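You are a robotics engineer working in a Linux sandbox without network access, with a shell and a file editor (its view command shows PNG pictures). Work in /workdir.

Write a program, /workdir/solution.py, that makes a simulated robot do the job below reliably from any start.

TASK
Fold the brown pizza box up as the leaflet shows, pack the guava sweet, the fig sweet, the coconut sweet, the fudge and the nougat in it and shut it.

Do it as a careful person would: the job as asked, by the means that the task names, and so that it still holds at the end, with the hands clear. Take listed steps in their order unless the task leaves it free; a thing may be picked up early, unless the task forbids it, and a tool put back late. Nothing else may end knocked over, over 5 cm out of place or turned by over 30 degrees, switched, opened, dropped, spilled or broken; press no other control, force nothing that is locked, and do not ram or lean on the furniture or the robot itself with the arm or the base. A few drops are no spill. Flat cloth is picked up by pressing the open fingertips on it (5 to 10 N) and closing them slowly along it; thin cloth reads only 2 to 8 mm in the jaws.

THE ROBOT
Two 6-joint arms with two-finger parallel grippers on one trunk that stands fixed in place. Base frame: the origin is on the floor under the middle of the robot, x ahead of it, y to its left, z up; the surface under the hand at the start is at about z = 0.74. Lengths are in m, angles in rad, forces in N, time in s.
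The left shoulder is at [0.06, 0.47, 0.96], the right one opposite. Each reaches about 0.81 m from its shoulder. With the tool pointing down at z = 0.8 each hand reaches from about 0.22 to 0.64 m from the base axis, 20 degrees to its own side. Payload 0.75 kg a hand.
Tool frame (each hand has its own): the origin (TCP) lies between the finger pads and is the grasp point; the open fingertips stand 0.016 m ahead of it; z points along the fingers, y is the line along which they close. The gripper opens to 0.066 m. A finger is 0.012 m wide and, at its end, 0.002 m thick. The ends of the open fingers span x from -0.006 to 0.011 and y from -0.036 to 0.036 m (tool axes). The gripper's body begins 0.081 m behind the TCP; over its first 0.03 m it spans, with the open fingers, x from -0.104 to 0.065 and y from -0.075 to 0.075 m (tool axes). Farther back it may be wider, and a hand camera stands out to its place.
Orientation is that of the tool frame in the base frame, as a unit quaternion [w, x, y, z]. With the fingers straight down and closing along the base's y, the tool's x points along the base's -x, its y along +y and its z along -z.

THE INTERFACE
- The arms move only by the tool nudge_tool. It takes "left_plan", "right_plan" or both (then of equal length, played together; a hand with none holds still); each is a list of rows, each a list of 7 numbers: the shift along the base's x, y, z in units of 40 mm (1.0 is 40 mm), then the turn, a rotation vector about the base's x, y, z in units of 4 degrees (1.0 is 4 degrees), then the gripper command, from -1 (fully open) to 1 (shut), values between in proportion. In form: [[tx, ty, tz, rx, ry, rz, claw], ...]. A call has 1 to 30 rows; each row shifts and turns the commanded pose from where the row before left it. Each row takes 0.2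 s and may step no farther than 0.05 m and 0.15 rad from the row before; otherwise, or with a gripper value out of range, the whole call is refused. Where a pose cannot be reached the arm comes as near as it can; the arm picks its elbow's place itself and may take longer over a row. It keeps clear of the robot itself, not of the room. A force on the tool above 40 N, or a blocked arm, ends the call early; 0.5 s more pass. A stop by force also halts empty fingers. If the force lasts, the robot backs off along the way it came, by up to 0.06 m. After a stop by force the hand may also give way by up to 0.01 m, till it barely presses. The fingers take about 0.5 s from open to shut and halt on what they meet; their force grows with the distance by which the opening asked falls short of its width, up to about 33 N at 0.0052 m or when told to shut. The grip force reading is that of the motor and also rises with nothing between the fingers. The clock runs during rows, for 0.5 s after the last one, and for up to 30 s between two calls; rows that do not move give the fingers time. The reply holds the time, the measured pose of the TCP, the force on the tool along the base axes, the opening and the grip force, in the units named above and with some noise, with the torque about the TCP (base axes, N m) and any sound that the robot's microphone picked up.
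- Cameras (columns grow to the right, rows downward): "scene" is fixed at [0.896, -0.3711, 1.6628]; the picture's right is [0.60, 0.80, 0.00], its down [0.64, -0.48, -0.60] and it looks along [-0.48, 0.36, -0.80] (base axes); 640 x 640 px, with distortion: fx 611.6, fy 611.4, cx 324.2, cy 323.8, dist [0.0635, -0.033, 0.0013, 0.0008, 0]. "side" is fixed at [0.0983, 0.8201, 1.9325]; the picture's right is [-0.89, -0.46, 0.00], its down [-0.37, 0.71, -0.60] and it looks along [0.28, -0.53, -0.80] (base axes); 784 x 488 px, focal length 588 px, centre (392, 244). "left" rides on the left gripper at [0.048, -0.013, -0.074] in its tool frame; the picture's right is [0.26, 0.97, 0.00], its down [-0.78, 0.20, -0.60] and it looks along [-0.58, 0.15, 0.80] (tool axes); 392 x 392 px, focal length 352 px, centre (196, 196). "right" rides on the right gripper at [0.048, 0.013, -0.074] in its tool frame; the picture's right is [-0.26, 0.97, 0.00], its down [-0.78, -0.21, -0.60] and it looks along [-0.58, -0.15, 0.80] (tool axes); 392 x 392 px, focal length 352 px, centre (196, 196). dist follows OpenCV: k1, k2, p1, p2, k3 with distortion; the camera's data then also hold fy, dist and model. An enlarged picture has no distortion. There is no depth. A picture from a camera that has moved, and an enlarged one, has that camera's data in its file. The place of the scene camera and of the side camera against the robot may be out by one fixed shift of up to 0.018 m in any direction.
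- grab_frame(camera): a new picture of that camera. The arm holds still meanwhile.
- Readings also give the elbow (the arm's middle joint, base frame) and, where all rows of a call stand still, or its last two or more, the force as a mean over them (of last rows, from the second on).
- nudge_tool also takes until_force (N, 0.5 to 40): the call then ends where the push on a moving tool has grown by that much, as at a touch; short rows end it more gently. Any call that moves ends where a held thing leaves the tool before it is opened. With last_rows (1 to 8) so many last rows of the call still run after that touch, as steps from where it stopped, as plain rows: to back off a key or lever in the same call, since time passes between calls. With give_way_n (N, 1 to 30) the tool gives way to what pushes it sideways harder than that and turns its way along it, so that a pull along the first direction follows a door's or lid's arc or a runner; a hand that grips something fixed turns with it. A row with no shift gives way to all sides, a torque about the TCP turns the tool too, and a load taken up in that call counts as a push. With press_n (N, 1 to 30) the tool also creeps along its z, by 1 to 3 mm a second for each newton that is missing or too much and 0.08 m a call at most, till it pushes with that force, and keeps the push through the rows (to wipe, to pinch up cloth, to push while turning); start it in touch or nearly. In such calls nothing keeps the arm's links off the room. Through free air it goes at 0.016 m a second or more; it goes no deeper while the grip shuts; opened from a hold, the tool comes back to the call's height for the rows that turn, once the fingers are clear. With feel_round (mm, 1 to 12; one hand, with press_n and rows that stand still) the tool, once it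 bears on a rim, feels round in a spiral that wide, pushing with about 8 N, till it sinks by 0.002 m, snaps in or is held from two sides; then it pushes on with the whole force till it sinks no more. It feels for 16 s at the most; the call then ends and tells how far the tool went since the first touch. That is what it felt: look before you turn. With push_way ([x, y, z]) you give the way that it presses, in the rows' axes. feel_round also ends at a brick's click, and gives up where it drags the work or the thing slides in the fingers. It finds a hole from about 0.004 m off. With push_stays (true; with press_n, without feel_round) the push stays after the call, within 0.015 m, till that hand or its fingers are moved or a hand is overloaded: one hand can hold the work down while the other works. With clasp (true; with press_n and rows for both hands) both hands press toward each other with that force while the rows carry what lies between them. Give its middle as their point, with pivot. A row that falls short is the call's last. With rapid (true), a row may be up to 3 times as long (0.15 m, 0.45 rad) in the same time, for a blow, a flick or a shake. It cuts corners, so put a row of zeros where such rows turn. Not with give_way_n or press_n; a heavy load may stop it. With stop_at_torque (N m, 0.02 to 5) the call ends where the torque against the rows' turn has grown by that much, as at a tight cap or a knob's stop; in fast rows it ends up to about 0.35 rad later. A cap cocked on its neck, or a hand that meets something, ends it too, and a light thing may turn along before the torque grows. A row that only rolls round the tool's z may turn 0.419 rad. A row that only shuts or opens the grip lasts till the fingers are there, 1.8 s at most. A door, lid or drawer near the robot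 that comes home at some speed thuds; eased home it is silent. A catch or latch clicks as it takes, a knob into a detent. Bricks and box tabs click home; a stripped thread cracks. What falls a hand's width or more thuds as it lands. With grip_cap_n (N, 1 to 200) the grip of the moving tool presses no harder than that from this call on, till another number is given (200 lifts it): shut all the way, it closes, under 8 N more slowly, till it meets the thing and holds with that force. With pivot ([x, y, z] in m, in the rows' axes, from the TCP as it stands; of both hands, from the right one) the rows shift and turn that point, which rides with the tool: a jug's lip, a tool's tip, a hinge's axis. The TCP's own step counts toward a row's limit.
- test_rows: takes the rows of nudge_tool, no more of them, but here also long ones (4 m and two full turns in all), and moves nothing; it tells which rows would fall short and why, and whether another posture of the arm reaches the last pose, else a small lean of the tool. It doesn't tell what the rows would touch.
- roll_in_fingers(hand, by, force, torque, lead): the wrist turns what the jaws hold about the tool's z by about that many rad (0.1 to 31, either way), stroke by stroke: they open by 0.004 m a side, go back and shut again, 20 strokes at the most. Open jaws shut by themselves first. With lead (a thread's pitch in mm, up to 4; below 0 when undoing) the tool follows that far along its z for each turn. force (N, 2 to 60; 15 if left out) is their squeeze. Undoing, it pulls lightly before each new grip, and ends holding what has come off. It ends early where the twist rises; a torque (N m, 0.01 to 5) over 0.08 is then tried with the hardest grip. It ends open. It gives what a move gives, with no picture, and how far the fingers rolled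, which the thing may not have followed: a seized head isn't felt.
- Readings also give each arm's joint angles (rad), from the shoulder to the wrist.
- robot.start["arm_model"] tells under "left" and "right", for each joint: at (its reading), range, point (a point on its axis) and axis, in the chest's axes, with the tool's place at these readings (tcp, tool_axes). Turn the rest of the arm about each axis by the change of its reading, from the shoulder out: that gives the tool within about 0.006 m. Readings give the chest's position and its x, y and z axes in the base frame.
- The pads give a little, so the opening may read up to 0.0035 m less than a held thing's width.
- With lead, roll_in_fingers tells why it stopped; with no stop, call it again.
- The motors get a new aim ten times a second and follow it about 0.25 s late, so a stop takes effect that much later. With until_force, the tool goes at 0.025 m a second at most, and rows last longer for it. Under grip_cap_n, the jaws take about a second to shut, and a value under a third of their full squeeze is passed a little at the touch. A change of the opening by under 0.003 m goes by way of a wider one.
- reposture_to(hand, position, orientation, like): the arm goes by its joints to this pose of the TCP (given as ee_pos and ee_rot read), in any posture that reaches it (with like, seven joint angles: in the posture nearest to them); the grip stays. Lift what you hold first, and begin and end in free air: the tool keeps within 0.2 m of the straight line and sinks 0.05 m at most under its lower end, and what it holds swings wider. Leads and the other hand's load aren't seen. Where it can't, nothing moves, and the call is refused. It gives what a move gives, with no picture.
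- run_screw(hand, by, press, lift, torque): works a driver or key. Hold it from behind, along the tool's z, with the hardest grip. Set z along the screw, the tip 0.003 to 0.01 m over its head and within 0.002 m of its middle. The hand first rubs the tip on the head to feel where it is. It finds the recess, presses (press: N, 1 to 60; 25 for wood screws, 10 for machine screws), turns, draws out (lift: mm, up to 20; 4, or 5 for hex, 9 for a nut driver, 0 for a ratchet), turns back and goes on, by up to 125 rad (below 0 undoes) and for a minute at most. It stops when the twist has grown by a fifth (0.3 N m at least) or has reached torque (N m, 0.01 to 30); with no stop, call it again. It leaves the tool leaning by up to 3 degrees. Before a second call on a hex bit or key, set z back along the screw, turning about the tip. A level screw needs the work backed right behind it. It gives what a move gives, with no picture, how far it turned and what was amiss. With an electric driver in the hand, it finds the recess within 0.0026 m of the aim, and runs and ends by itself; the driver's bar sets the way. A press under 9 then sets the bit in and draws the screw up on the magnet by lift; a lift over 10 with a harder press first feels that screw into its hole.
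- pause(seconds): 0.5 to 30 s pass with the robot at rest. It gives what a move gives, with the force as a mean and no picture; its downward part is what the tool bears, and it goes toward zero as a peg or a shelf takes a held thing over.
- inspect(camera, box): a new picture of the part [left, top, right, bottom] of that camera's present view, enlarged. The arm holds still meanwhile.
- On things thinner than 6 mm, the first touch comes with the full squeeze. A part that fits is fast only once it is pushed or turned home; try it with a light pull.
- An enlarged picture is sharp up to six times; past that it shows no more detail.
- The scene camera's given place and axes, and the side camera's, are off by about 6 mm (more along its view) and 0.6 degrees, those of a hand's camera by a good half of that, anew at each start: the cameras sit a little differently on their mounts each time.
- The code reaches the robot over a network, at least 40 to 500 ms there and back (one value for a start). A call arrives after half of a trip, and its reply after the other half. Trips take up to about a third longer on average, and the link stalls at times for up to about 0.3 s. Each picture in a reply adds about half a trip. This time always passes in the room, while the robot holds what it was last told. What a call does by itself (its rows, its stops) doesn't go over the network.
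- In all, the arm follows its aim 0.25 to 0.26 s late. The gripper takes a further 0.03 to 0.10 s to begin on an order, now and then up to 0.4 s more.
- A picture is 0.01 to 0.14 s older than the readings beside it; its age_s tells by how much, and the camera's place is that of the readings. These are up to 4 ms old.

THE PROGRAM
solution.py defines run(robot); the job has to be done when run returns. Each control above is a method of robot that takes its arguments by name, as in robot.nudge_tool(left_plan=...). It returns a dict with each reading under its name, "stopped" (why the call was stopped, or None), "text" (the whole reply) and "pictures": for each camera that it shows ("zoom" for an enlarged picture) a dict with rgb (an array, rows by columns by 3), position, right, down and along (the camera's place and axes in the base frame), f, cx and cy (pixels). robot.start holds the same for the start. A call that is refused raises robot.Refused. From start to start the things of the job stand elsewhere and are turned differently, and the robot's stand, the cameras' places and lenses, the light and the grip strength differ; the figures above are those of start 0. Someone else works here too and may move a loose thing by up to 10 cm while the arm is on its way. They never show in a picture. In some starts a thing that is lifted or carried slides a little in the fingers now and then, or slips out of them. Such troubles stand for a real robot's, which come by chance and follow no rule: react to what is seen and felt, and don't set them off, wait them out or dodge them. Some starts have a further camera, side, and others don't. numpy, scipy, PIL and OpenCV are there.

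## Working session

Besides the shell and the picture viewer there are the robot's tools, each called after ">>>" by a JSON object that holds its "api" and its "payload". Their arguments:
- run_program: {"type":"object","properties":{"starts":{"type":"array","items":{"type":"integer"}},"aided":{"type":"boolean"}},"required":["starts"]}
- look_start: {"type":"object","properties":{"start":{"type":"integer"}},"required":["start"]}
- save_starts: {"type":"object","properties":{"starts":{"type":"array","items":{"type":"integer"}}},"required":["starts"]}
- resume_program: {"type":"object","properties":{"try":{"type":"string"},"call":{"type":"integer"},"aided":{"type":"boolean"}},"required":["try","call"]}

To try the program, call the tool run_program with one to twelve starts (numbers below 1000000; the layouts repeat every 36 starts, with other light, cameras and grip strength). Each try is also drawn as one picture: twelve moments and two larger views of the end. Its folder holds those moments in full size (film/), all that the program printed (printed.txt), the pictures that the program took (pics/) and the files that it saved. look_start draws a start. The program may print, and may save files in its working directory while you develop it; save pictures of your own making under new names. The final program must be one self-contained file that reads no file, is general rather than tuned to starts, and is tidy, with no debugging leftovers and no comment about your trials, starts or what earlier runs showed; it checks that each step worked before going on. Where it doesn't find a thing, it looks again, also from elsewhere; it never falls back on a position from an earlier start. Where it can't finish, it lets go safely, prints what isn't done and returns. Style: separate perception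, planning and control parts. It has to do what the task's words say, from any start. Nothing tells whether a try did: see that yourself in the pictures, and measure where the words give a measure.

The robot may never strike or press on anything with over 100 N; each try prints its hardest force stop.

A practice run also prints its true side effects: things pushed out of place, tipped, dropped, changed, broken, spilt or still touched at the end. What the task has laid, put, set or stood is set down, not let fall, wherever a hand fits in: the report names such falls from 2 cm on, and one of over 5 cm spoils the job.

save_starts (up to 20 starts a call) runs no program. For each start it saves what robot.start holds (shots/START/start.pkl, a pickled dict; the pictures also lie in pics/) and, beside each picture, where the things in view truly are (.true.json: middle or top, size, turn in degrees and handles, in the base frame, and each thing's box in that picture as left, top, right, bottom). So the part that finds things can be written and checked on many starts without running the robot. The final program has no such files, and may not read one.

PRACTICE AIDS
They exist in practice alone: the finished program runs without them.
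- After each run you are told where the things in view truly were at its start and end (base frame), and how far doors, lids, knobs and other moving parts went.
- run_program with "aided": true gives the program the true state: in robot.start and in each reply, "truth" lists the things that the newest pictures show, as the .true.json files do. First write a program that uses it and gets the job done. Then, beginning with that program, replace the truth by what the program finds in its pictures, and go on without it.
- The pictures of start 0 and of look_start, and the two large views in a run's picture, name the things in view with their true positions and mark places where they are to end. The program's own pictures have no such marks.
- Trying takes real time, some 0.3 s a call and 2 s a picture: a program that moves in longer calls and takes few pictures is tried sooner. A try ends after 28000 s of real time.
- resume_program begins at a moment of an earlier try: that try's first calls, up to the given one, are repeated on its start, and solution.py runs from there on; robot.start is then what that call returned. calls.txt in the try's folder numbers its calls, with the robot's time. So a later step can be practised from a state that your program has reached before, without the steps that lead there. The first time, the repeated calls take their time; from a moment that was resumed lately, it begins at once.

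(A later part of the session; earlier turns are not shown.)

```bash
cd /workdir; cat src/d_steps.py src/e_control.py
```

```text
class Step:
    """One step of the leaflet: when it is done, which creases it may change, and the poses it needs room for."""

    watch = 170

    def choices(self):
        return []

    def spots(self):
        """The places of the box (mm) that need the table under them."""
        return [(x, y) for x in (-92, 92) for y in (-60, 60)]


class FoldFlap(Step):
    """A side wall, a wing or the lid's flap is lifted, and bent far enough over to stay upright."""

    def __init__(self, box, name):
        front, rear = hands_for(box)
        self.name, out = name, PANELS[name][2][0]
        if name.endswith('side'):
            far = box.way(out, 0, 0)[0] > 0
            self.hand, self.holder, self.hold, self.lean = front, rear, (-45 * out, 25, 35, 0.0, 20), -20
            self.lift, self.flap = Flap(name, -55 if far else -30), Flap(name, -20)
            self.goal, self.extra, self.dwell, self.least = 150, 6, 28, 80
        else:
            self.hand, self.holder, self.hold, self.lean = rear, front, (0, 165, -28, 0.0, 18), 20 * abs(out)
            self.lift, self.flap, self.watch = Flap(name, 255 * abs(out)), Flap(name, 280 * abs(out)), 250
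            self.goal, self.extra, self.dwell, self.least = 166 if out else 170, 0, 20, 88

    def done(self, box):
        return box[self.name] > self.least * DEG

    def choices(self):
        ears = [name for name in with_children(self.name) if name != self.name]
        return [angles_of(self.name, -2, 112)] + [angles_of(name, -50, 10) for name in ears]

    def path(self, box, angles, rest):
        out = box.way(*self.flap.out, 0)
        return bend_path(box, self.flap, rolled(leaning(box, self.hand, (0, self.lean), self.flap.out), out, -3), angles, rest)

    def poses(self, box):
        pinch = Pinch(box, self.lift, self.hand, -3.3)
        work = [pinch.open(0), pinch.closed(27, 0.055, 0, 0)] + self.path(box, [15, 90, self.goal], 0)
        return [(self.hand, pose) for pose in work] + [(self.holder, holding(box, self.holder, *self.hold))]

    def spots(self):
        return super().spots() + [tuple(self.lift.crease)]


class TuckEar(Step):
    """An ear of a side wall is swept inwards."""

    def __init__(self, box, side, end):
        self.name, self.wall = f'{side} {end} ear', side + ' side'
        self.hand, self.holder = hands_for(box)[::1 if end == 'front' else -1]
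        self.goal, self.hold = (163, (0, 190, 15, 0.04, 18)) if end == 'front' else (168, (0, -120, -15, 0.04, 18))

    def done(self, box):
        return box[self.name] > 72 * DEG

    def choices(self):
        return [angles_of(self.wall, 60, 100), angles_of(self.name, -50, 110)]

    def poses(self, box):
        work = ear_path(box.changed({self.wall: np.pi / 2}), self.name, self.hand, [-45, 20, 90, self.goal], 0)
        return [(self.hand, pose) for pose in work] + [(self.holder, holding(box, self.holder, *self.hold))]


class TrueWall(Step):
    """A side wall that the ears have pushed outwards is set upright again."""

    def __init__(self, box, side):
        self.name, self.hand = side + ' side', hands_for(box)[0]
        self.least = 85

    def done(self, box):
        return box[self.name] > self.least * DEG

    def choices(self):
        return [angles_of(self.name, 60, 100)]

    def poses(self, box):
        return [(self.hand, nudge_pose(box, self.name, self.hand, degrees)) for degrees in (62, 94)]


class RollFront(Step):
    """The front wall is raised and rolled over the ears until its tabs click into the floor."""

    name, hold, watch = 'front wall', (0, 38, 32, 0.016, 22), 130
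    STATES = [(0, 0, 0), (0, 2, 10), (10, 8, 15), (25, 10, 15), (50, 10, 15), (50, 35, 18), (50, 55, 20), (50, 55, 35),
              (50, 52, 63), (48, 30, 66), (90, 85, 95)]

    def __init__(self, box):
        self.hand, self.holder = hands_for(box)
        self.lift = Flap('wall top', 0, 'inner wall')

    def done(self, box):
        return box['front wall'] > 78 * DEG and box['wall top'] + box['inner wall'] > 150 * DEG

    def choices(self):
        return [[dict(zip(FRONT, np.array(state) * DEG)) for state in self.STATES]]

    def poses(self, box):
        work = [Pinch(box, self.lift, self.hand, -3.3).open(0), astride(box, self.hand, -99, 7, 34, 0)]
        return [(self.hand, pose) for pose in work] + [(self.holder, holding(box, self.holder, *self.hold))]


class Pack(Step):
    """The sweets go into five places of the tray that leave room for the fingers and for the lid's wings."""

    name, PLACES = 'packing', [(41, -44), (-41, -44), (0, 4), (41, 52), (-41, 52)]

    def places(self, box, hand):
        return self.PLACES[::1 if hand == hands_for(box)[0] else -1]

    def poses(self, box):
        return [(hand, Pose(box.point(x, y, 10), leaning(box, hand, (0, 0), (0, 1))))
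                for hand in hands_for(box) for x, y in self.places(box, hand)[:3]]

    @staticmethod
    def holds(box, sweet):
        corners = box.local(sweet.corners())
        return (np.abs(corners[:, 0]) < 80).all() and (np.abs(corners[:, 1] - 8) < 82).all() and corners[:, 2].max() < 45


class ShutLid(Step):
    """The back wall and the lid are swung over, with the wings and the flap inside."""

    name, watch = 'lid', 250

    def __init__(self, box):
        self.holder, self.hand = hands_for(box)

    def done(self, box):
        return box['back wall'] + box['lid'] > 172 * DEG

    def choices(self):
        return [[{name: lid_at(Box(0, 0, 0, 0), degrees)[name] for name in ('back wall', 'lid')} for degrees in range(0, 181, 2)]]

    def poses(self, box):
        work = lid_lift_path(box, self.hand, [0, 60]) + lid_swing_path(box, self.hand, [15, 90, 140, 180])
        return [(self.hand, pose) for pose in work]


def leaflet(box):
    """The folding steps in the leaflet's order."""
    sides = sorted(SIDES, key=lambda side: -box.way(SIDES[side], 0, 0)[0])
    return ([FoldFlap(box, side + ' side') for side in sides]
            + [TuckEar(box, side, end) for end in ('back', 'front') for side in sides]
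            + [TrueWall(box, side) for side in sides] + [RollFront(box)]
            + [FoldFlap(box, name) for name in (sides[0] + ' lid wing', sides[1] + ' lid wing', 'lid flap')])


def block(low, high):
    """Points on the faces of a block given in mm."""
    grid = np.stack(np.meshgrid(*(between(a, b, 16) for a, b in zip(low, high)), indexing='ij'), -1).reshape(-1, 3)
    return grid[(np.isclose(grid, low) | np.isclose(grid, high)).any(1)] * MM


HAND_BODY = np.concatenate([block((-30, -75, -100), (30, 75, -81)), block((-104, -21, -135), (-30, 21, -85)),
                            block((43, -25, -93), (65, 25, -71)), block((-30, -30, -220), (30, 30, -100))]) - TIP
PLATFORM = 0.18, 0.833
REACH = 0.592


def hand_points(pose):
    return pose.tip + np.concatenate([HAND_BODY, finger_outline(pose.gap, (-1, 1))[::6]]) @ pose.axes.T


class Room:
    """How much room the hands and the box have: the arms' reach, the robot's platform, the leaflet, the table's edge."""

    def __init__(self, ground):
        self.ground = ground

    def from_leaflet(self, points):
        """The leaflet leans back, so a point has more room the higher it is."""
        return self.ground.at(self.ground.headroom, points - (points[..., 2:] - TABLE) * [0.45, 0, 0]).min(-1)

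    def for_hand(self, hand, pose, shifts=np.zeros((1, 3))):
        """What a pose has to spare, in m, for each of these shifts."""
        points = hand_points(pose) + shifts[:, None]
        reach = REACH - np.linalg.norm(pose.tip - pose.axes[:, 2] * WRIST + shifts - SHOULDERS[hand], axis=1)
        platform = np.maximum(points[..., 0] - PLATFORM[0], (points[..., 2] - PLATFORM[1]) * 2).min(1) - 0.006
        return np.min([reach, platform, self.from_leaflet(points) - 0.008], 0)

    def for_step(self, step, box, shifts=np.zeros((1, 3))):
        spots = np.array([box.point(x, y, 0) for x, y in step.spots()]) + shifts[:, None]
        card = self.from_leaflet(np.concatenate(box.sheets()) + shifts[:, None]) - 0.004
        return np.min([self.for_hand(hand, pose, shifts) for hand, pose in step.poses(box)]
                      + [card, self.ground.at(self.ground.room, spots).min(1)], 0)

    def place_for(self, steps, box):
        """Where the box should lie for the first of these steps, and for as many of the next as can be; None if it does."""
        side = 1 if hands_for(box)[0] == 'left' else -1
        square = box.changed(dict(x=0.0, y=0.0, yaw=np.pi * np.round(box['yaw'] / np.pi)))
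        shifts = np.array([(x, side * y, 0) for x in np.arange(0.33, 0.45, 0.004) for y in np.arange(-0.01, 0.15, 0.01)])
        spare = self.for_step(steps[0], square, shifts)
        if abs(box['yaw'] - square['yaw']) < 8 * DEG and self.for_step(steps[0], box)[0] > min(0, spare.max() - 0.006):
            return None
        for step in steps[1:6]:
            both = np.minimum(spare, self.for_step(step, square, shifts))
            if both.max() < 0.005:
                break
            spare = both
        way = np.linalg.norm(shifts - box.point(0, 0, 0) * [1, 1, 0], axis=1)
        x, y, _ = shifts[np.argmax(np.minimum(spare, 0.012) - 0.02 * way)]
        return square.changed(dict(x=x, y=y))

    def drag_spots(self, box, goal):
        """For each hand, where its fingertips press the card to drag the box."""
        def spare(hand, spot):
            poses = [holding(each, hand, *spot, 0.05, 0) for each in (box, goal)]
            return min(min(self.for_hand(hand, pose)[0], self.ground.at(self.ground.room, pose.tip[None])[0] - 0.025, 0.015)
                       for pose in poses)

        front, rear = hands_for(box)
        spots = {front: [(x, -45, -15) for x in (0, -30, 30)], rear: [(x, y, 15) for y in (190, 165) for x in (0, -45, 45)]}
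        return {hand: max(spots[hand], key=lambda spot: spare(hand, spot)) for hand in spots}

    def around(self, hand, pose, box, sweets):
        """What a hand at a sweet has to spare, with the table, the box and these other sweets counted in."""
        points = hand_points(pose)
        return min([self.for_hand(hand, pose)[0], points[:len(HAND_BODY), 2].min() - TABLE - 0.012,
                    box.distances(points[points[:, 2] > TABLE + 0.012]).min()] + [each.distances(points).min() for each in sweets])

    def grip_for(self, sweet, box, others):
        """The best grip of a sweet: upright and across its width where that has room."""
        grips = [Grip(hand, across, tilt, flip) for hand in SHOULDERS for across in (1, 0) for tilt in (0, 15, 25, 35, 45, 52)
                 for flip in ((False, True) if tilt == 0 else (False,)) if sweet.size[across] < OPEN - 0.005]

        def worth(grip):
            pose = grip.pose(sweet)
            spare = min(self.around(grip.hand, pose, box, others), self.for_hand(grip.hand, pose.backed(0.05))[0])
            own_side = (sweet.foot[1] > 0) == (grip.hand == 'left')
            return min(spare, 0.004) * 1000 - grip.tilt / 15 - 3 * (grip.across == 0) - 0.5 * grip.flip + 2 * own_side

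        return max(grips, key=worth)

    def parking(self, sweet, grip, box, others):
        """The sweet on a free place of the table, near its hand and clear of wherever the box may be put."""
        side = 1 if grip.hand == 'left' else -1
        least = 0.40 if grip.hand == hands_for(box)[0] else 0.45

        def worth(parked):
            apart = min([np.linalg.norm(other.foot - parked.foot) for other in others], default=1) - 0.09
            spare = min(self.around(grip.hand, grip.pose(parked), box, others), apart,
                        self.ground.at(self.ground.room, parked.foot[None])[0] - 0.055,
                        np.linalg.norm(parked.foot - SHOULDERS[grip.hand]) - 0.33 - 0.22 * np.sin(grip.tilt * DEG))
            return min(spare, 0.01) - 0.02 * np.linalg.norm(parked.foot - sweet.foot) - 0.03 * abs(parked.foot[0] - 0.42)

        return max((sweet.moved([x, side * y, TABLE], (1 - grip.across) * np.pi / 2)
                    for x in np.arange(0.3, 0.58, 0.03) for y in np.arange(least, 0.6, 0.03)), key=worth)


class Grip:
    """How a hand takes a sweet: across which of its sides, and by how much the fingers point away from the shoulder."""

    def __init__(self, hand, across, tilt, flip):
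        self.hand, self.across, self.tilt, self.flip = hand, across, tilt, flip

    def pose(self, sweet):
        along = sweet.axes[:, 1 - self.across]
        along = along * np.sign(along @ (sweet.foot - SHOULDERS[self.hand])) * (-1 if self.flip else 1)
        axes = tool_frame(along * np.sin(self.tilt * DEG) - UP * np.cos(self.tilt * DEG), cross(UP, along))
        return Pose.at(sweet.foot + UP * max(0.007, sweet.size[2] - 0.022), axes, min(sweet.size[self.across] + 0.02, OPEN))

    def lookout(self, sweet):
        """A pose above the sweet from which the camera sees all of it."""
        pose = self.pose(sweet).backed(0.045)
        return pose.but(tip=pose.tip + pose.axes[:, 0] * 0.03 * np.cos(self.tilt * DEG) ** 2 + UP * 0.025, gap=OPEN)


def on_the_way(box, goal, count):
    return [box.changed({name: box[name] + (goal[name] - box[name]) * u for name in ('x', 'y', 'yaw')})
            for u in np.linspace(0, 1, count)]


def in_the_way(sweet, box, goal):
    """Whether the box, or the fingers at its edges, would meet a sweet here or on the way to the goal."""
    ring = np.array([turn(UP * angle)[:, 0] * 0.03 for angle in np.arange(0, 360, 45) * DEG] + [np.zeros(3)])
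    points = (sweet.corners()[::2, None] + ring).reshape(-1, 3)
    return any((SHEET.panel_at(each.local(points)[:, :2] * MM) != 255).any() for each in on_the_way(box, goal, 8))


# ---------------------------------------------------------------- control


class Setback(Exception):
    """A move did not go as planned; the step may be tried again."""


class Slip(Setback):
    """The jaws have lost what they pressed on."""


class Unfinished(Exception):
    """The job cannot be taken any further."""


class Arm:
    """Turns poses into rows, allowing for the joints' errors, friction, sag and softness."""

    FRICTION = np.array([2.5, 16.5, 8.0, 2.5, 4.0, 3.5]) / 1000
    SAG = np.array([0, 2.8, 1.4, 0, 0, 0]) / 1000
    STIFFNESS = np.array([140.0, 210, 230, 60, 110, 30])

    def __init__(self, name, start):
        self.name = name
        self.kinematics = Kinematics(start['arm_model'][name], np.array(start['chest position'], float))
        self.calibration = Calibration(self.kinematics)
        self.friction = self.FRICTION.copy()
        self.read(start)
        self.restart(self.q - self.SAG * self.kinematics.weight_torques(self.q), OPEN)

    def read(self, reply):
        self.q = self.kinematics.solve(np.array(reply[self.name + '_ee_pos']), from_quat(reply[self.name + '_ee_rot']),
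                                       np.array(reply[self.name + '_joint angles'])[JOINTS])[0]
        self.opening, self.grip = reply[self.name + '_finger_gap'], reply[self.name + '_finger_force']
        self.force = np.array(reply.get(self.name + '_mean force', reply[self.name + '_ft_force']))

    def restart(self, commanded, gap):
        """Takes the place where the arm stands as its goal, with these joint angles commanded."""
        self.command, self.aim, self.goal = self.kinematics.pose(commanded), self.q.copy(), self.pose().but(gap=gap)
        self.heading, self.came, self.bias = np.zeros(6), np.zeros(6), np.zeros(6)

    def pose(self):
        p, R = self.kinematics.pose(self.q + self.calibration.joint_errors(self.q))
        return Pose(p + R @ TIP, R, self.opening)

    def joints_along(self, path):
        """The readings at which the hand truly is at each pose, or None if one is out of reach."""
        q, joints = self.aim + self.calibration.joint_errors(self.aim), []
        for pose in path:
            q, miss = self.kinematics.solve(*pose.tool(), q)
            if miss > 0.001:
                return None
            joints.append(q - self.calibration.joint_errors(q))
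        return joints

    def travel(self, start, end, step=0.04):
        """A straight path between two poses on which the hand turns the way its joints allow."""
        first, last = (self.kinematics.reach(*pose.tool())[0] for pose in (start, end))
        count = 1 + int(max(np.linalg.norm(end.tip - start.tip) / step, np.linalg.norm((last - first)[3:]) / 0.14,
                            np.linalg.norm(turn_of(end.axes @ start.axes.T)) / 0.12))
        path = []
        for u in np.arange(1, count) / count:
            pose = Pose(start.tip + (end.tip - start.tip) * u, self.kinematics.pose(first + (last - first) * u)[1],
                        start.gap + (end.gap - start.gap) * u)
            path.append(self.nearest(pose, 0.59))
        return path + [end]

    def nearest(self, pose, reach=0.56):
        """The pose, drawn towards the shoulder until the arm reaches it with something to spare."""
        wrist = pose.tip - pose.axes[:, 2] * WRIST - SHOULDERS[self.name]
        return pose.but(tip=pose.tip - unit(wrist * [1, 1, 0]) * max(np.linalg.norm(wrist) - reach, 0))

    def way_to(self, pose, height):
        """A path that goes up to a height above the table, across, and down to a pose. Far places are left and neared
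        along a line from the shoulder."""
        ends = [each.raised(max(0, TABLE + height - each.tip[2])) for each in (self.goal, pose)]
        first, last = ends
        if np.linalg.norm(last.tip - first.tip) > 0.15:
            first, last = (each.but(tip=each.tip - unit((each.tip - SHOULDERS[self.name]) * [1, 1, 0]) * max(each.tip[0] - 0.52, 0))
                           for each in ends)
        up = [self.goal.raised(0)] * bool(self.goal.push.any()) + [ends[0]] + [first] * bool(first.tip[0] < ends[0].tip[0])
        down = [ends[1]] * bool(last.tip[0] < ends[1].tip[0]) + [pose]
        return through(self.goal, up, 0.04) + self.travel(first, last) + through(last, down, 0.04)

    def rows(self, path, joints):
        rows = []
        for pose, q in zip(path, joints):
            self.heading = np.clip(self.heading + (q - self.aim) / 0.0015, -1, 1)
            self.aim, self.goal = q, pose
            rows += self.rows_to_aim()
        return rows

    def rows_to_aim(self):
        p, R, points, axes = self.kinematics.chain(self.aim)
        torques = np.cross(axes, p + R @ (TIP + [0, self.goal.finger, 0]) - points) @ self.goal.push
        p, R = self.kinematics.pose(self.aim - self.SAG * self.kinematics.weight_torques(self.aim)
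                                    + self.friction * self.heading + self.bias + torques / self.STIFFNESS)
        shift, w = p - self.command[0], turn_of(R @ self.command[1].T)
        self.command = p, R
        count = 1 + int(max(np.linalg.norm(shift) / 0.049, np.linalg.norm(w) / 0.148))
        claw = np.clip(1 - 2 * self.goal.gap / OPEN, -1, 1)
        return [[float(v) for v in np.r_[shift / count / 0.04, w / count / (4 * DEG), claw]]] * count

    def rest(self):
        """Rows that take the allowance for friction away again, so that the joints do not creep on."""
        self.came, self.heading = self.heading, np.zeros(6)
        return self.rows_to_aim()

    def learn(self):
        """Learns from where the arm has come to rest in free air; tells whether it is close to its goal."""
        error = self.aim - self.q
        off = np.abs(error) > np.array([0.7, 0.8, 1.2, 4, 3, 4]) / 1000
        lesson = error * off * (np.abs(self.came) > 0.9)
        self.bias += 0.6 * lesson
        self.friction = np.clip(self.friction + 0.3 * lesson * self.came, 0.5 * self.FRICTION, 1.4 * self.FRICTION)
        close = np.linalg.norm(self.goal.tip - self.pose().tip) < 0.0015 and np.abs(error).max() < 0.012
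        self.heading = np.sign(error) * off * (not close)
        return close


class Hands:
    """Moves the two arms and takes their pictures."""

    def __init__(self, robot):
        self.robot, self.heard = robot, ''
        self.arms = {name: Arm(name, robot.start) for name in ('left', 'right')}

    def take(self, reply):
        for arm in self.arms.values():
            arm.read(reply)
        self.heard += reply['text']
        if 'held thing' in (reply['stopped'] or ''):
            for arm in self.arms.values():
                arm.command = arm.kinematics.pose(arm.q)
            raise Slip(reply['stopped'])
        if reply['stopped'] or 'out of reach' in reply['text']:
            for arm in self.arms.values():
                arm.restart(arm.q, arm.goal.gap)
            raise Setback(reply['stopped'] or 'a hand fell short')

    def regain(self, rise, keep=None):
        """Lifts both hands off what they touch and makes their commanded poses known again; one may keep its grip."""
        for arm in self.arms.values():
            arm.restart(arm.kinematics.solve(*arm.command, arm.q)[0], arm.goal.gap)
        for _ in range(3):
            try:
                gaps = {arm: 0.0 if arm is keep else min(arm.opening + 0.004, OPEN) for arm in self.arms.values()}
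                self.play({arm: through(arm.goal.but(gap=gap), [arm.goal.raised(rise).but(gap=gap)], 0.012)
                           for arm, gap in gaps.items()})
                for arm in self.arms.values():
                    p, R = arm.command
                    self.take(self.robot.reposture_to(hand=arm.name, position=p.tolist(), orientation=to_quat(R),
                                                      like=np.insert(arm.q, 2, 0).tolist()))
                return
            except (Setback, self.robot.Refused):
                rise /= 2
        raise Setback('the hands are stuck')

    def send(self, plans, **options):
        count = max(len(rows) for rows in plans.values())
        plans = {arm.name + '_plan': rows + [[0.0] * 6 + rows[-1][6:]] * (count - len(rows)) for arm, rows in plans.items()}
        for first in range(0, count, 30):
            self.take(self.robot.nudge_tool(**{key: rows[first:first + 30] for key, rows in plans.items()}, **options))

    def play(self, paths, wait=2, **options):
        """Runs a path of poses for each of these arms at the same time."""
        joints, plans = {arm: arm.joints_along(path) for arm, path in paths.items()}, {}
        if None in joints.values():
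            raise Setback('out of reach')
        for arm, path in paths.items():
            rows = arm.rows(path, joints[arm]) or arm.rows_to_aim()
            plans[arm] = rows + ([[0.0] * 6 + rows[-1][6:]] * wait + arm.rest() if wait else [])
        self.send(plans, **options)

    def persist(self, arm, path, **options):
        """Runs a path, and goes on from where it stopped if card shifts between the jaws."""
        paths = {arm: path}
        for _ in range(4):
            try:
                return self.play(paths, wait=0, **options)
            except Slip as slip:
                arm.aim, done = arm.q.copy(), int(re.search(r'row (\d+)', str(slip)).group(1))
                path = path[min(done, len(path) - 1):]
                paths = {**{other: [] for other in self.arms.values()}, arm: path}

    def move(self, arm, *poses, step=0.025, **options):
        self.play({arm: through(arm.goal, poses, step)}, **options)

    def go(self, poses, height=0.085, **options):
        """Takes each of these arms to its pose, over whatever is lower than the height."""
        self.play({arm: arm.way_to(pose, height) for arm, pose in poses.items()}, **options)

    def settle(self, arm):
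        for _ in range(2):
            if arm.learn():
                return
            self.play({arm: []})

    def view(self, arm):
        reply = self.robot.grab_frame(camera=arm.name)
        return HandView(reply['pictures'][arm.name], arm.calibration, arm.q, arm.opening)
```

```bash
cd /workdir; cat src/f_job.py src/g_main.py
```

```text
FULL_GRIP, SOFT_GRIP = 200, 5


class Job:
    """Folds the box, packs it and shuts it, and looks after each step whether it has worked."""

    def __init__(self, robot):
        self.robot, self.hands = robot, Hands(robot)
        self.arms, self.box, self.room, self.sweets = self.hands.arms, None, None, {}
        self.left_to_do = ['fold the box'] + ['pack the ' + name for name in SWEETS] + ['shut the box']

    def run(self):
        self.survey()
        steps = leaflet(self.box) + [Pack(), ShutLid(self.box)]
        for index in range(len(steps) - 2):
            self.perform(steps[index:])
        self.left_to_do.remove('fold the box')
        self.pack(steps[-2:])
        self.perform(steps[-1:])
        self.left_to_do.remove('shut the box')

    def perform(self, steps):
        """Repeats the first of these steps until the pictures show it done."""
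        step = steps[0]
        work = {FoldFlap: self.fold_flap, TuckEar: self.tuck_ear, TrueWall: self.true_wall, RollFront: self.roll_front,
                ShutLid: self.shut_lid}[type(step)]
        for _ in range(6):
            if step.done(self.box):
                return
            self.attempt(lambda: (self.make_ready(steps), work(step)))
            self.overview(step.watch, step.choices())
        if not step.done(self.box):
            raise Unfinished(f'the {step.name} did not stay in place')

    def attempt(self, work):
        """Does some work; after a setback, frees the hands and tells so."""
        try:
            work()
            return True
        except Setback:
            self.hands.regain(0.04)
            return False

    # looking

    def views_from(self, poses, height):
        """A picture of each of these hands from its pose."""
        for _ in range(3):
            goals = {self.arms[hand]: self.arms[hand].nearest(pose) for hand, pose in poses.items()}
            if self.attempt(lambda: self.hands.go(goals, height, grip_cap_n=FULL_GRIP)):
                break
        return [self.hands.view(self.arms[hand]) for hand in poses]

    def scan(self):
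        poses = zip(*(scan_poses(hand) for hand in self.arms))
        return [view for pair in poses for view in self.views_from(dict(zip(self.arms, pair)), 0.2)]

    def survey(self):
        """Finds the blank, calibrates the arms on it, and then finds the sweets and the free table."""
        fixed = [Picture(data) for name, data in self.robot.start['pictures'].items() if name not in self.arms]
        for target, heading in (((0.38, 0), 90), ((0.44, 0), 60), ((0.33, 0), 75)):
            views = self.views_from({hand: looking_at(hand, np.r_[target, TABLE], 0.24, heading) for hand in self.arms}, 0.2)
            box = calibrate(views, find_box(views + fixed, Box(0.4, 0, TABLE, 0), np.arange(0, 360, 4) * DEG), (50, 35, 24))
            for pair in zip(*(survey_poses(box, hand) for hand in self.arms)):
                views += self.views_from(dict(zip(self.arms, pair)), 0)
            self.box = calibrate(views, box, (60, 45, 30, 20, 13, 8, 5, 3, 3))
            for arm in self.arms.values():
                arm.goal = arm.pose()
            if share(views, self.box) > 0.6:
                break
            fixed = [Picture(self.robot.grab_frame(camera='scene')['pictures']['scene'])]
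        else:
            raise Unfinished('the flat box was not found')
        scanned = self.scan()
        for name in SWEETS:
            sweet = find_sweet(scanned + views[:2], name, self.box) or find_sweet(views + fixed, name, self.box)
            self.sweets.update({name: sweet} if sweet else {})
        self.room = Room(Ground(scanned + views + fixed, self.box, self.sweets.values()))

    def overview(self, watch=170, choices=()):
        """Both hands look at the box from above its ends, and from higher up if it is not where it should be."""
        views = []
        for height, lean in ((150, 5), (230, 0), (200, -8)):
            front, rear = hands_for(self.box)
            poses = {front: watching(self.box, front, 0, -60, height, lean), rear: watching(self.box, rear, 0, watch, height, lean)}
            views += self.views_from(poses, 0.12)
            box = measure(views, self.box, choices)
            if share(views, box) < 0.55:
                box = max(box, measure(views, self.box, choices, wide=True), key=lambda each: support(views, each))
            if share(views, box) > 0.42:
                break
        self.box = box

    def look(self, arm, choices=()):
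        """A hand looks at the part of the box that it is about to touch, or has just touched."""
        views = [self.hands.view(arm)]
        box = measure(views, self.box, choices)
        found, expected = agreement(views, box)
        if found < 0.3 * expected - 5:
            raise Setback('the box is not where it was')
        self.box = box

    def approach(self, arm, pose, height=0.07):
        self.hands.go({arm: pose}, height, grip_cap_n=FULL_GRIP)
        self.hands.settle(arm)
        self.look(arm)

    def expect(self, degrees):
        self.box = self.box.changed({name: angle * DEG for name, angle in degrees.items()})

    # placing the box

    def make_ready(self, steps):
        """Drags the box to where the hands can do the next step, with the sweets out of its way."""
        for _ in range(4):
            goal = self.room.place_for(steps, self.box)
            blocking = [name for name, sweet in self.sweets.items()
                        if not Pack.holds(self.box, sweet) and in_the_way(sweet, self.box, goal or self.box)]
            if blocking:
                for name in blocking:
                    self.park(name)
                self.overview(steps[0].watch)
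            if goal is None:
                return
            self.drag(goal)
            self.overview(steps[0].watch)

    def drag(self, goal, push=7):
        """Both hands press on the card and slide it over the table."""
        spots = {self.arms[hand]: spot for hand, spot in self.room.drag_spots(self.box, goal).items()}
        count = 2 + int(np.linalg.norm(goal.point(0, 0, 0) - self.box.point(0, 0, 0)) / 0.01 + abs(goal['yaw'] - self.box['yaw']) / 0.05)
        paths = {arm: [holding(each, arm.name, *spot, 0.05, push) for each in on_the_way(self.box, goal, count)]
                 for arm, spot in spots.items()}
        self.hands.go({arm: path[0].raised(0.007) for arm, path in paths.items()}, wait=0)
        self.hands.play({arm: through(arm.goal, [path[0].raised(0.003), path[0]], 0.02) for arm, path in paths.items()})
        self.hands.play({arm: [pose.but(push=pose.push + unit(pose.tip - before.tip + 1e-9) * 0.6 * push)
                               for before, pose in zip(path, path[1:])] for arm, path in paths.items()}, wait=0)
        self.box = goal
        for _ in range(2):
            lags = {arm: (path[-1].tip - arm.pose().tip) * [1, 1, 0] for arm, path in paths.items()}
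            if max(np.linalg.norm(lag) for lag in lags.values()) > 0.003:
                self.hands.play({arm: through(arm.goal, [arm.goal.but(tip=arm.goal.tip + lag)], 0.005)
                                 for arm, lag in lags.items()}, wait=0)

    def hold(self, step):
        """The other hand presses the card on the table."""
        arm, pose = self.arms[step.holder], holding(self.box, step.holder, *step.hold)
        self.hands.play({arm: arm.way_to(pose.raised(0.007), 0.085) + through(pose.raised(0.007), [pose.raised(0.002), pose])})

    # folding

    def pinch(self, arm, flap, tilt, roll):
        self.approach(arm, Pinch(self.box, flap, arm.name, tilt).open(7))
        pinch = Pinch(self.box, flap, arm.name, tilt)
        self.hands.move(arm, pinch.open(3), pinch.open(-0.5, 14), wait=0)
        self.hands.play({arm: [pinch.open(-0.5, 14, 0)]}, grip_cap_n=10, wait=0)
        least = max(arm.opening - 0.005, (flap.width + 1) * MM)
        if arm.opening > least:
            self.hands.play({arm: pinch.levelling(arm.opening)}, wait=0)
        gap = arm.opening
        for part in ((0, 9, 1.5), (9, roll, 2.5)):
            if arm.opening > least:
                self.hands.play({arm: pinch.rolling(gap, *part)}, wait=0)
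        last, gap = arm.goal, min(OPEN, arm.opening + 0.005)
        self.hands.play({arm: [last.but(push=last.push / 2), last.raised(0.003).but(gap=gap), last.raised(0.02).but(gap=gap)]}, wait=0)
        self.hands.move(arm, pinch.open(45), grip_cap_n=FULL_GRIP)

    def lift_edge(self, arm, flap, roll):
        """Pinches a flap until its edge stays high enough above the table for a finger to get at it."""
        for index, tilt in enumerate((-3.3, -3.7, -2.9, -3.5, -3.1, -4.0, None)):
            if flap.edge(self.box)[1] > (9 if index < 3 else 7):
                return
            if tilt is None:
                raise Setback('the edge stays down')
            try:
                self.pinch(arm, flap, tilt, roll)
            except Slip:
                self.hands.regain(0.04)
            self.look(arm, [angles_of(flap.last, -2, 50)])

    def fold_flap(self, step):
        arm = self.arms[step.hand]
        self.lift_edge(arm, step.lift, 27)
        now = min(self.box[step.name] / DEG, 88)

        def start():
            pose = step.path(self.box, [now], now)[0]
            return pose.raised(0.001).but(tip=pose.tip + self.box.way(*step.flap.out, 0) * 0.006 + UP * 0.001)

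        self.hands.go({arm: start().raised(0.05)}, 0.07, wait=0)
        self.hold(step)
        self.hands.move(arm, start())
        self.hands.settle(arm)
        self.look(arm)
        path, rest = step.path(self.box, between(now, step.goal, 7), now), set_after(step.goal)
        path.append(path[-1].but(push=path[-1].push + unit(path[-1].push) * step.extra))
        self.hands.play({arm: [start(), path[0]] + path}, wait=step.dwell)
        back = step.path(self.box, between(step.goal, max(now, rest - 10), 20), rest)
        self.expect({step.name: 90})
        self.hands.play({arm: back + through(back[-1], [back[-1].raised(0.04)])}, wait=0)

    def tuck_ear(self, step):
        arm, now = self.arms[step.hand], self.box[step.name] / DEG
        angles = between(min(now - 18, 60), step.goal, 10)
        self.hold(step)
        self.approach(arm, ear_path(self.box, step.name, arm.name, angles[:1], now)[0])
        self.hands.play({arm: ear_path(self.box, step.name, arm.name, angles, now)}, wait=5)
        back = ear_path(self.box, step.name, arm.name, between(step.goal, 68, 20), set_after(step.goal))
        self.expect({step.name: 88})
        self.hands.play({arm: back + through(back[-1], [back[-1].raised(0.05)])}, wait=0)

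    def true_wall(self, step):
        arm, step.least = self.arms[step.hand], step.least - 2
        self.approach(arm, nudge_pose(self.box, step.name, arm.name, self.box[step.name] / DEG - 10))
        self.hands.move(arm, nudge_pose(self.box, step.name, arm.name, 94, 1.5), step=0.004)
        away = nudge_pose(self.box, step.name, arm.name, 72)
        self.expect({step.name: 88})
        self.hands.move(arm, away, away.raised(0.04), step=0.012, wait=0)

    def roll_front(self, step):
        arm, hands = self.arms[step.hand], self.hands
        if self.box['front wall'] < 8 * DEG:
            self.lift_edge(arm, step.lift, 35)
        hands.go({arm: watching(self.box, arm.name, 0, -160, 90, 22)}, 0.11, wait=0)
        self.hold(step)
        self.look(arm)
        path = raise_front_path(self.box, arm.name)
        hands.go({arm: path[0]}, 0.11)
        hands.settle(arm)
        hands.heard = ''
        hands.persist(arm, path[1:])
        hands.persist(arm, roll_in_path(self.box, arm.name, path[-1]))

        def pinched(z, push):
            return astride(self.box, arm.name, -98.3, z, 10, 0, push).but(gap=0.0)

        hands.persist(arm, [astride(self.box, arm.name, -98.5, 6, gap, 0, 3) for gap in (27, 20, 13)] + [pinched(6, 2)] * 2)
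        for squeeze in (9, 12, 14, 14):
            if 'click' in hands.heard or arm.opening > 0.014:
                break
            hands.persist(arm, through(arm.goal, [pinched(18, -8)], 0.004), grip_cap_n=4)
            down = [pinched(18, 0), pinched(16, 2 * squeeze), pinched(8, 2 * squeeze)]
            hands.persist(arm, down[:1] * 2 + through(down[0], down[1:], 0.003), grip_cap_n=squeeze)
        hands.persist(arm, [astride(self.box, arm.name, -105, 9, 24, 0)] * 3, grip_cap_n=FULL_GRIP)
        if 'click' in hands.heard:
            self.expect(dict.fromkeys(FRONT, 90))
            self.press_front_down(step)

    def press_front_down(self, step):
        arm, holder = self.arms[step.hand], self.arms[step.holder]
        on_top = Pose.at(self.box.point(0, -91.5, 52), leaning(self.box, arm.name, (0, 0), (1, 0)), 0.06, push=16)
        self.hands.go({holder: watching(self.box, holder.name, 0, step.watch)}, wait=0)
        self.approach(arm, on_top.raised(0.012), 0.075)
        on_top = on_top.but(tip=self.box.point(0, -91.5, 52))
        self.hands.move(arm, on_top.raised(0.003), on_top, step=0.006)

    def shut_lid(self, step):
        pass

    # the sweets

    def others(self, name):
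        return [sweet for sweet in self.sweets.values() if sweet.name != name]

    def search(self, name):
        """Looks for a sweet all over the table and in the box."""
        views = self.scan()
        for _ in range(2):
            sweet = find_sweet(views, name, self.box)
            if sweet:
                self.sweets[name] = sweet
                return
            views += self.views_from({hand: watching(self.box, hand, 0, y, 200, 0) for hand, y in zip(hands_for(self.box), (-40, 80))}, 0.2)
        sweet = find_sweet([Picture(self.robot.grab_frame(camera='scene')['pictures']['scene'])], name, self.box)
        if not sweet:
            raise Setback(f'the {name} is not in sight')
        self.sweets[name] = sweet

    def sight(self, name):
        """Brings a hand over a sweet and finds it exactly; gives the grip for it."""
        for _ in range(5):
            if name not in self.sweets:
                self.search(name)
            known = self.sweets[name]
            grip = self.room.grip_for(known, self.box, self.others(name))
            arm = self.arms[grip.hand]
            goals = {other: standby(other.name) for other in self.arms.values() if other is not arm}
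            self.hands.go({**goals, arm: arm.nearest(grip.lookout(known), REACH)}, 0.1, grip_cap_n=FULL_GRIP)
            self.hands.settle(arm)
            views = [self.hands.view(arm)]
            sweet = find_sweet(views, name, self.box, known.foot)
            if not sweet:
                views += self.views_from({arm.name: arm.goal.raised(0.13)}, 0)
                sweet = find_sweet(views, name, self.box, known.foot)
            if not sweet:
                del self.sweets[name]
                continue
            self.sweets[name] = sweet
            if len(views) == 1 and np.linalg.norm(sweet.foot - known.foot) < 0.02 and abs(np.sin(sweet.yaw - known.yaw)) < 0.3:
                return grip
        raise Setback(f'the {name} was not found')

    def take(self, name, grip):
        arm, sweet = self.arms[grip.hand], self.sweets[name]
        pose = grip.pose(sweet)
        over = pose.backed(0.02).raised(0.012)
        self.hands.play({arm: arm.travel(arm.goal, over, 0.025)})
        self.hands.settle(arm)
        self.hands.move(arm, pose, step=0.01)
        if arm.pose().tip[2] - pose.tip[2] > 0.009:
            raise Setback('a finger stands on the sweet')
        self.hands.play({arm: [pose.but(gap=0.0)]}, grip_cap_n=SOFT_GRIP, wait=0)
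        if abs(arm.opening - sweet.size[grip.across]) > 0.006:
            self.hands.play({arm: [pose] * 2}, wait=0)
            raise Setback('the jaws have missed the sweet')

    def put(self, grip, placed):
        """Carries the held sweet to a place and sets it down there."""
        arm, width = self.arms[grip.hand], placed.size[grip.across]
        pose = Grip(grip.hand, grip.across, grip.tilt, False).pose(placed).but(gap=0.0)
        for _ in range(3):
            try:
                self.hands.go({arm: pose.raised(0.035)}, 0.075)
                self.hands.settle(arm)
                self.hands.move(arm, pose, step=0.008)
                break
            except Slip:
                raise
            except Setback:
                self.hands.regain(0.02, keep=arm)
        if arm.opening < width - 0.012:
            raise Slip('the sweet is gone')
        free = arm.goal.but(gap=min(arm.opening + 0.008, OPEN))
        self.hands.play({arm: [free] * 3 + through(free, [free.raised(0.015), free.raised(0.06)], 0.015)}, wait=0)
        self.sweets[placed.name] = placed

    def carry(self, name, grip, placed):
        """Takes a sweet to a place and tells whether it is then seen to lie there."""
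        self.take(name, grip)
        try:
            self.put(grip, placed)
        except Slip:
            self.sweets[name] = placed.moved([*self.arms[grip.hand].pose().tip[:2], TABLE], placed.yaw)
            raise
        lookout = Grip(grip.hand, grip.across, grip.tilt, False).lookout(placed).raised(0.02)
        sweet = find_sweet(self.views_from({grip.hand: lookout}, 0), name, self.box, placed.foot)
        if sweet and np.linalg.norm(sweet.foot - placed.foot) < 0.04:
            self.sweets[name] = sweet

    def park(self, name):
        def work():
            grip = self.sight(name)
            self.carry(name, grip, self.room.parking(self.sweets[name], grip, self.box, self.others(name)))

        for _ in range(4):
            if self.attempt(work):
                return

    def pack_one(self, name, step):
        """Packs a sweet, or first sets it down near its hand if it cannot be taken straight from above."""
        grip, others = self.sight(name), self.others(name)
        sweet = self.sweets[name]
        if grip.tilt or grip.across == 0:
            return self.carry(name, grip, self.room.parking(sweet, grip, self.box, others))
        places = [sweet.moved(self.box.point(x, y, 3), self.box['yaw']) for x, y in step.places(self.box, grip.hand)]
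        free = [place for place in places if all(np.linalg.norm(other.foot - place.foot) > 0.04 for other in others)]
        self.carry(name, grip, (free or places)[0])
        if Pack.holds(self.box, self.sweets[name]):
            self.left_to_do.remove('pack the ' + name)

    def pack(self, steps):
        self.attempt(lambda: self.make_ready(steps))
        for name in SWEETS:
            for _ in range(7):
                if 'pack the ' + name in self.left_to_do:
                    self.attempt(lambda: self.pack_one(name, steps[0]))
        self.overview(steps[1].watch)

    def clear_hands(self):
        self.attempt(lambda: self.hands.go({arm: standby(hand) for hand, arm in self.arms.items()}, 0.15, grip_cap_n=FULL_GRIP))


def run(robot):
    job = Job(robot)
    try:
        job.run()
    except (Unfinished, Setback, robot.Refused) as reason:
        print('Stopped:', reason)
    job.clear_hands()
    for part in job.left_to_do:
        print('Not done:', part)
```

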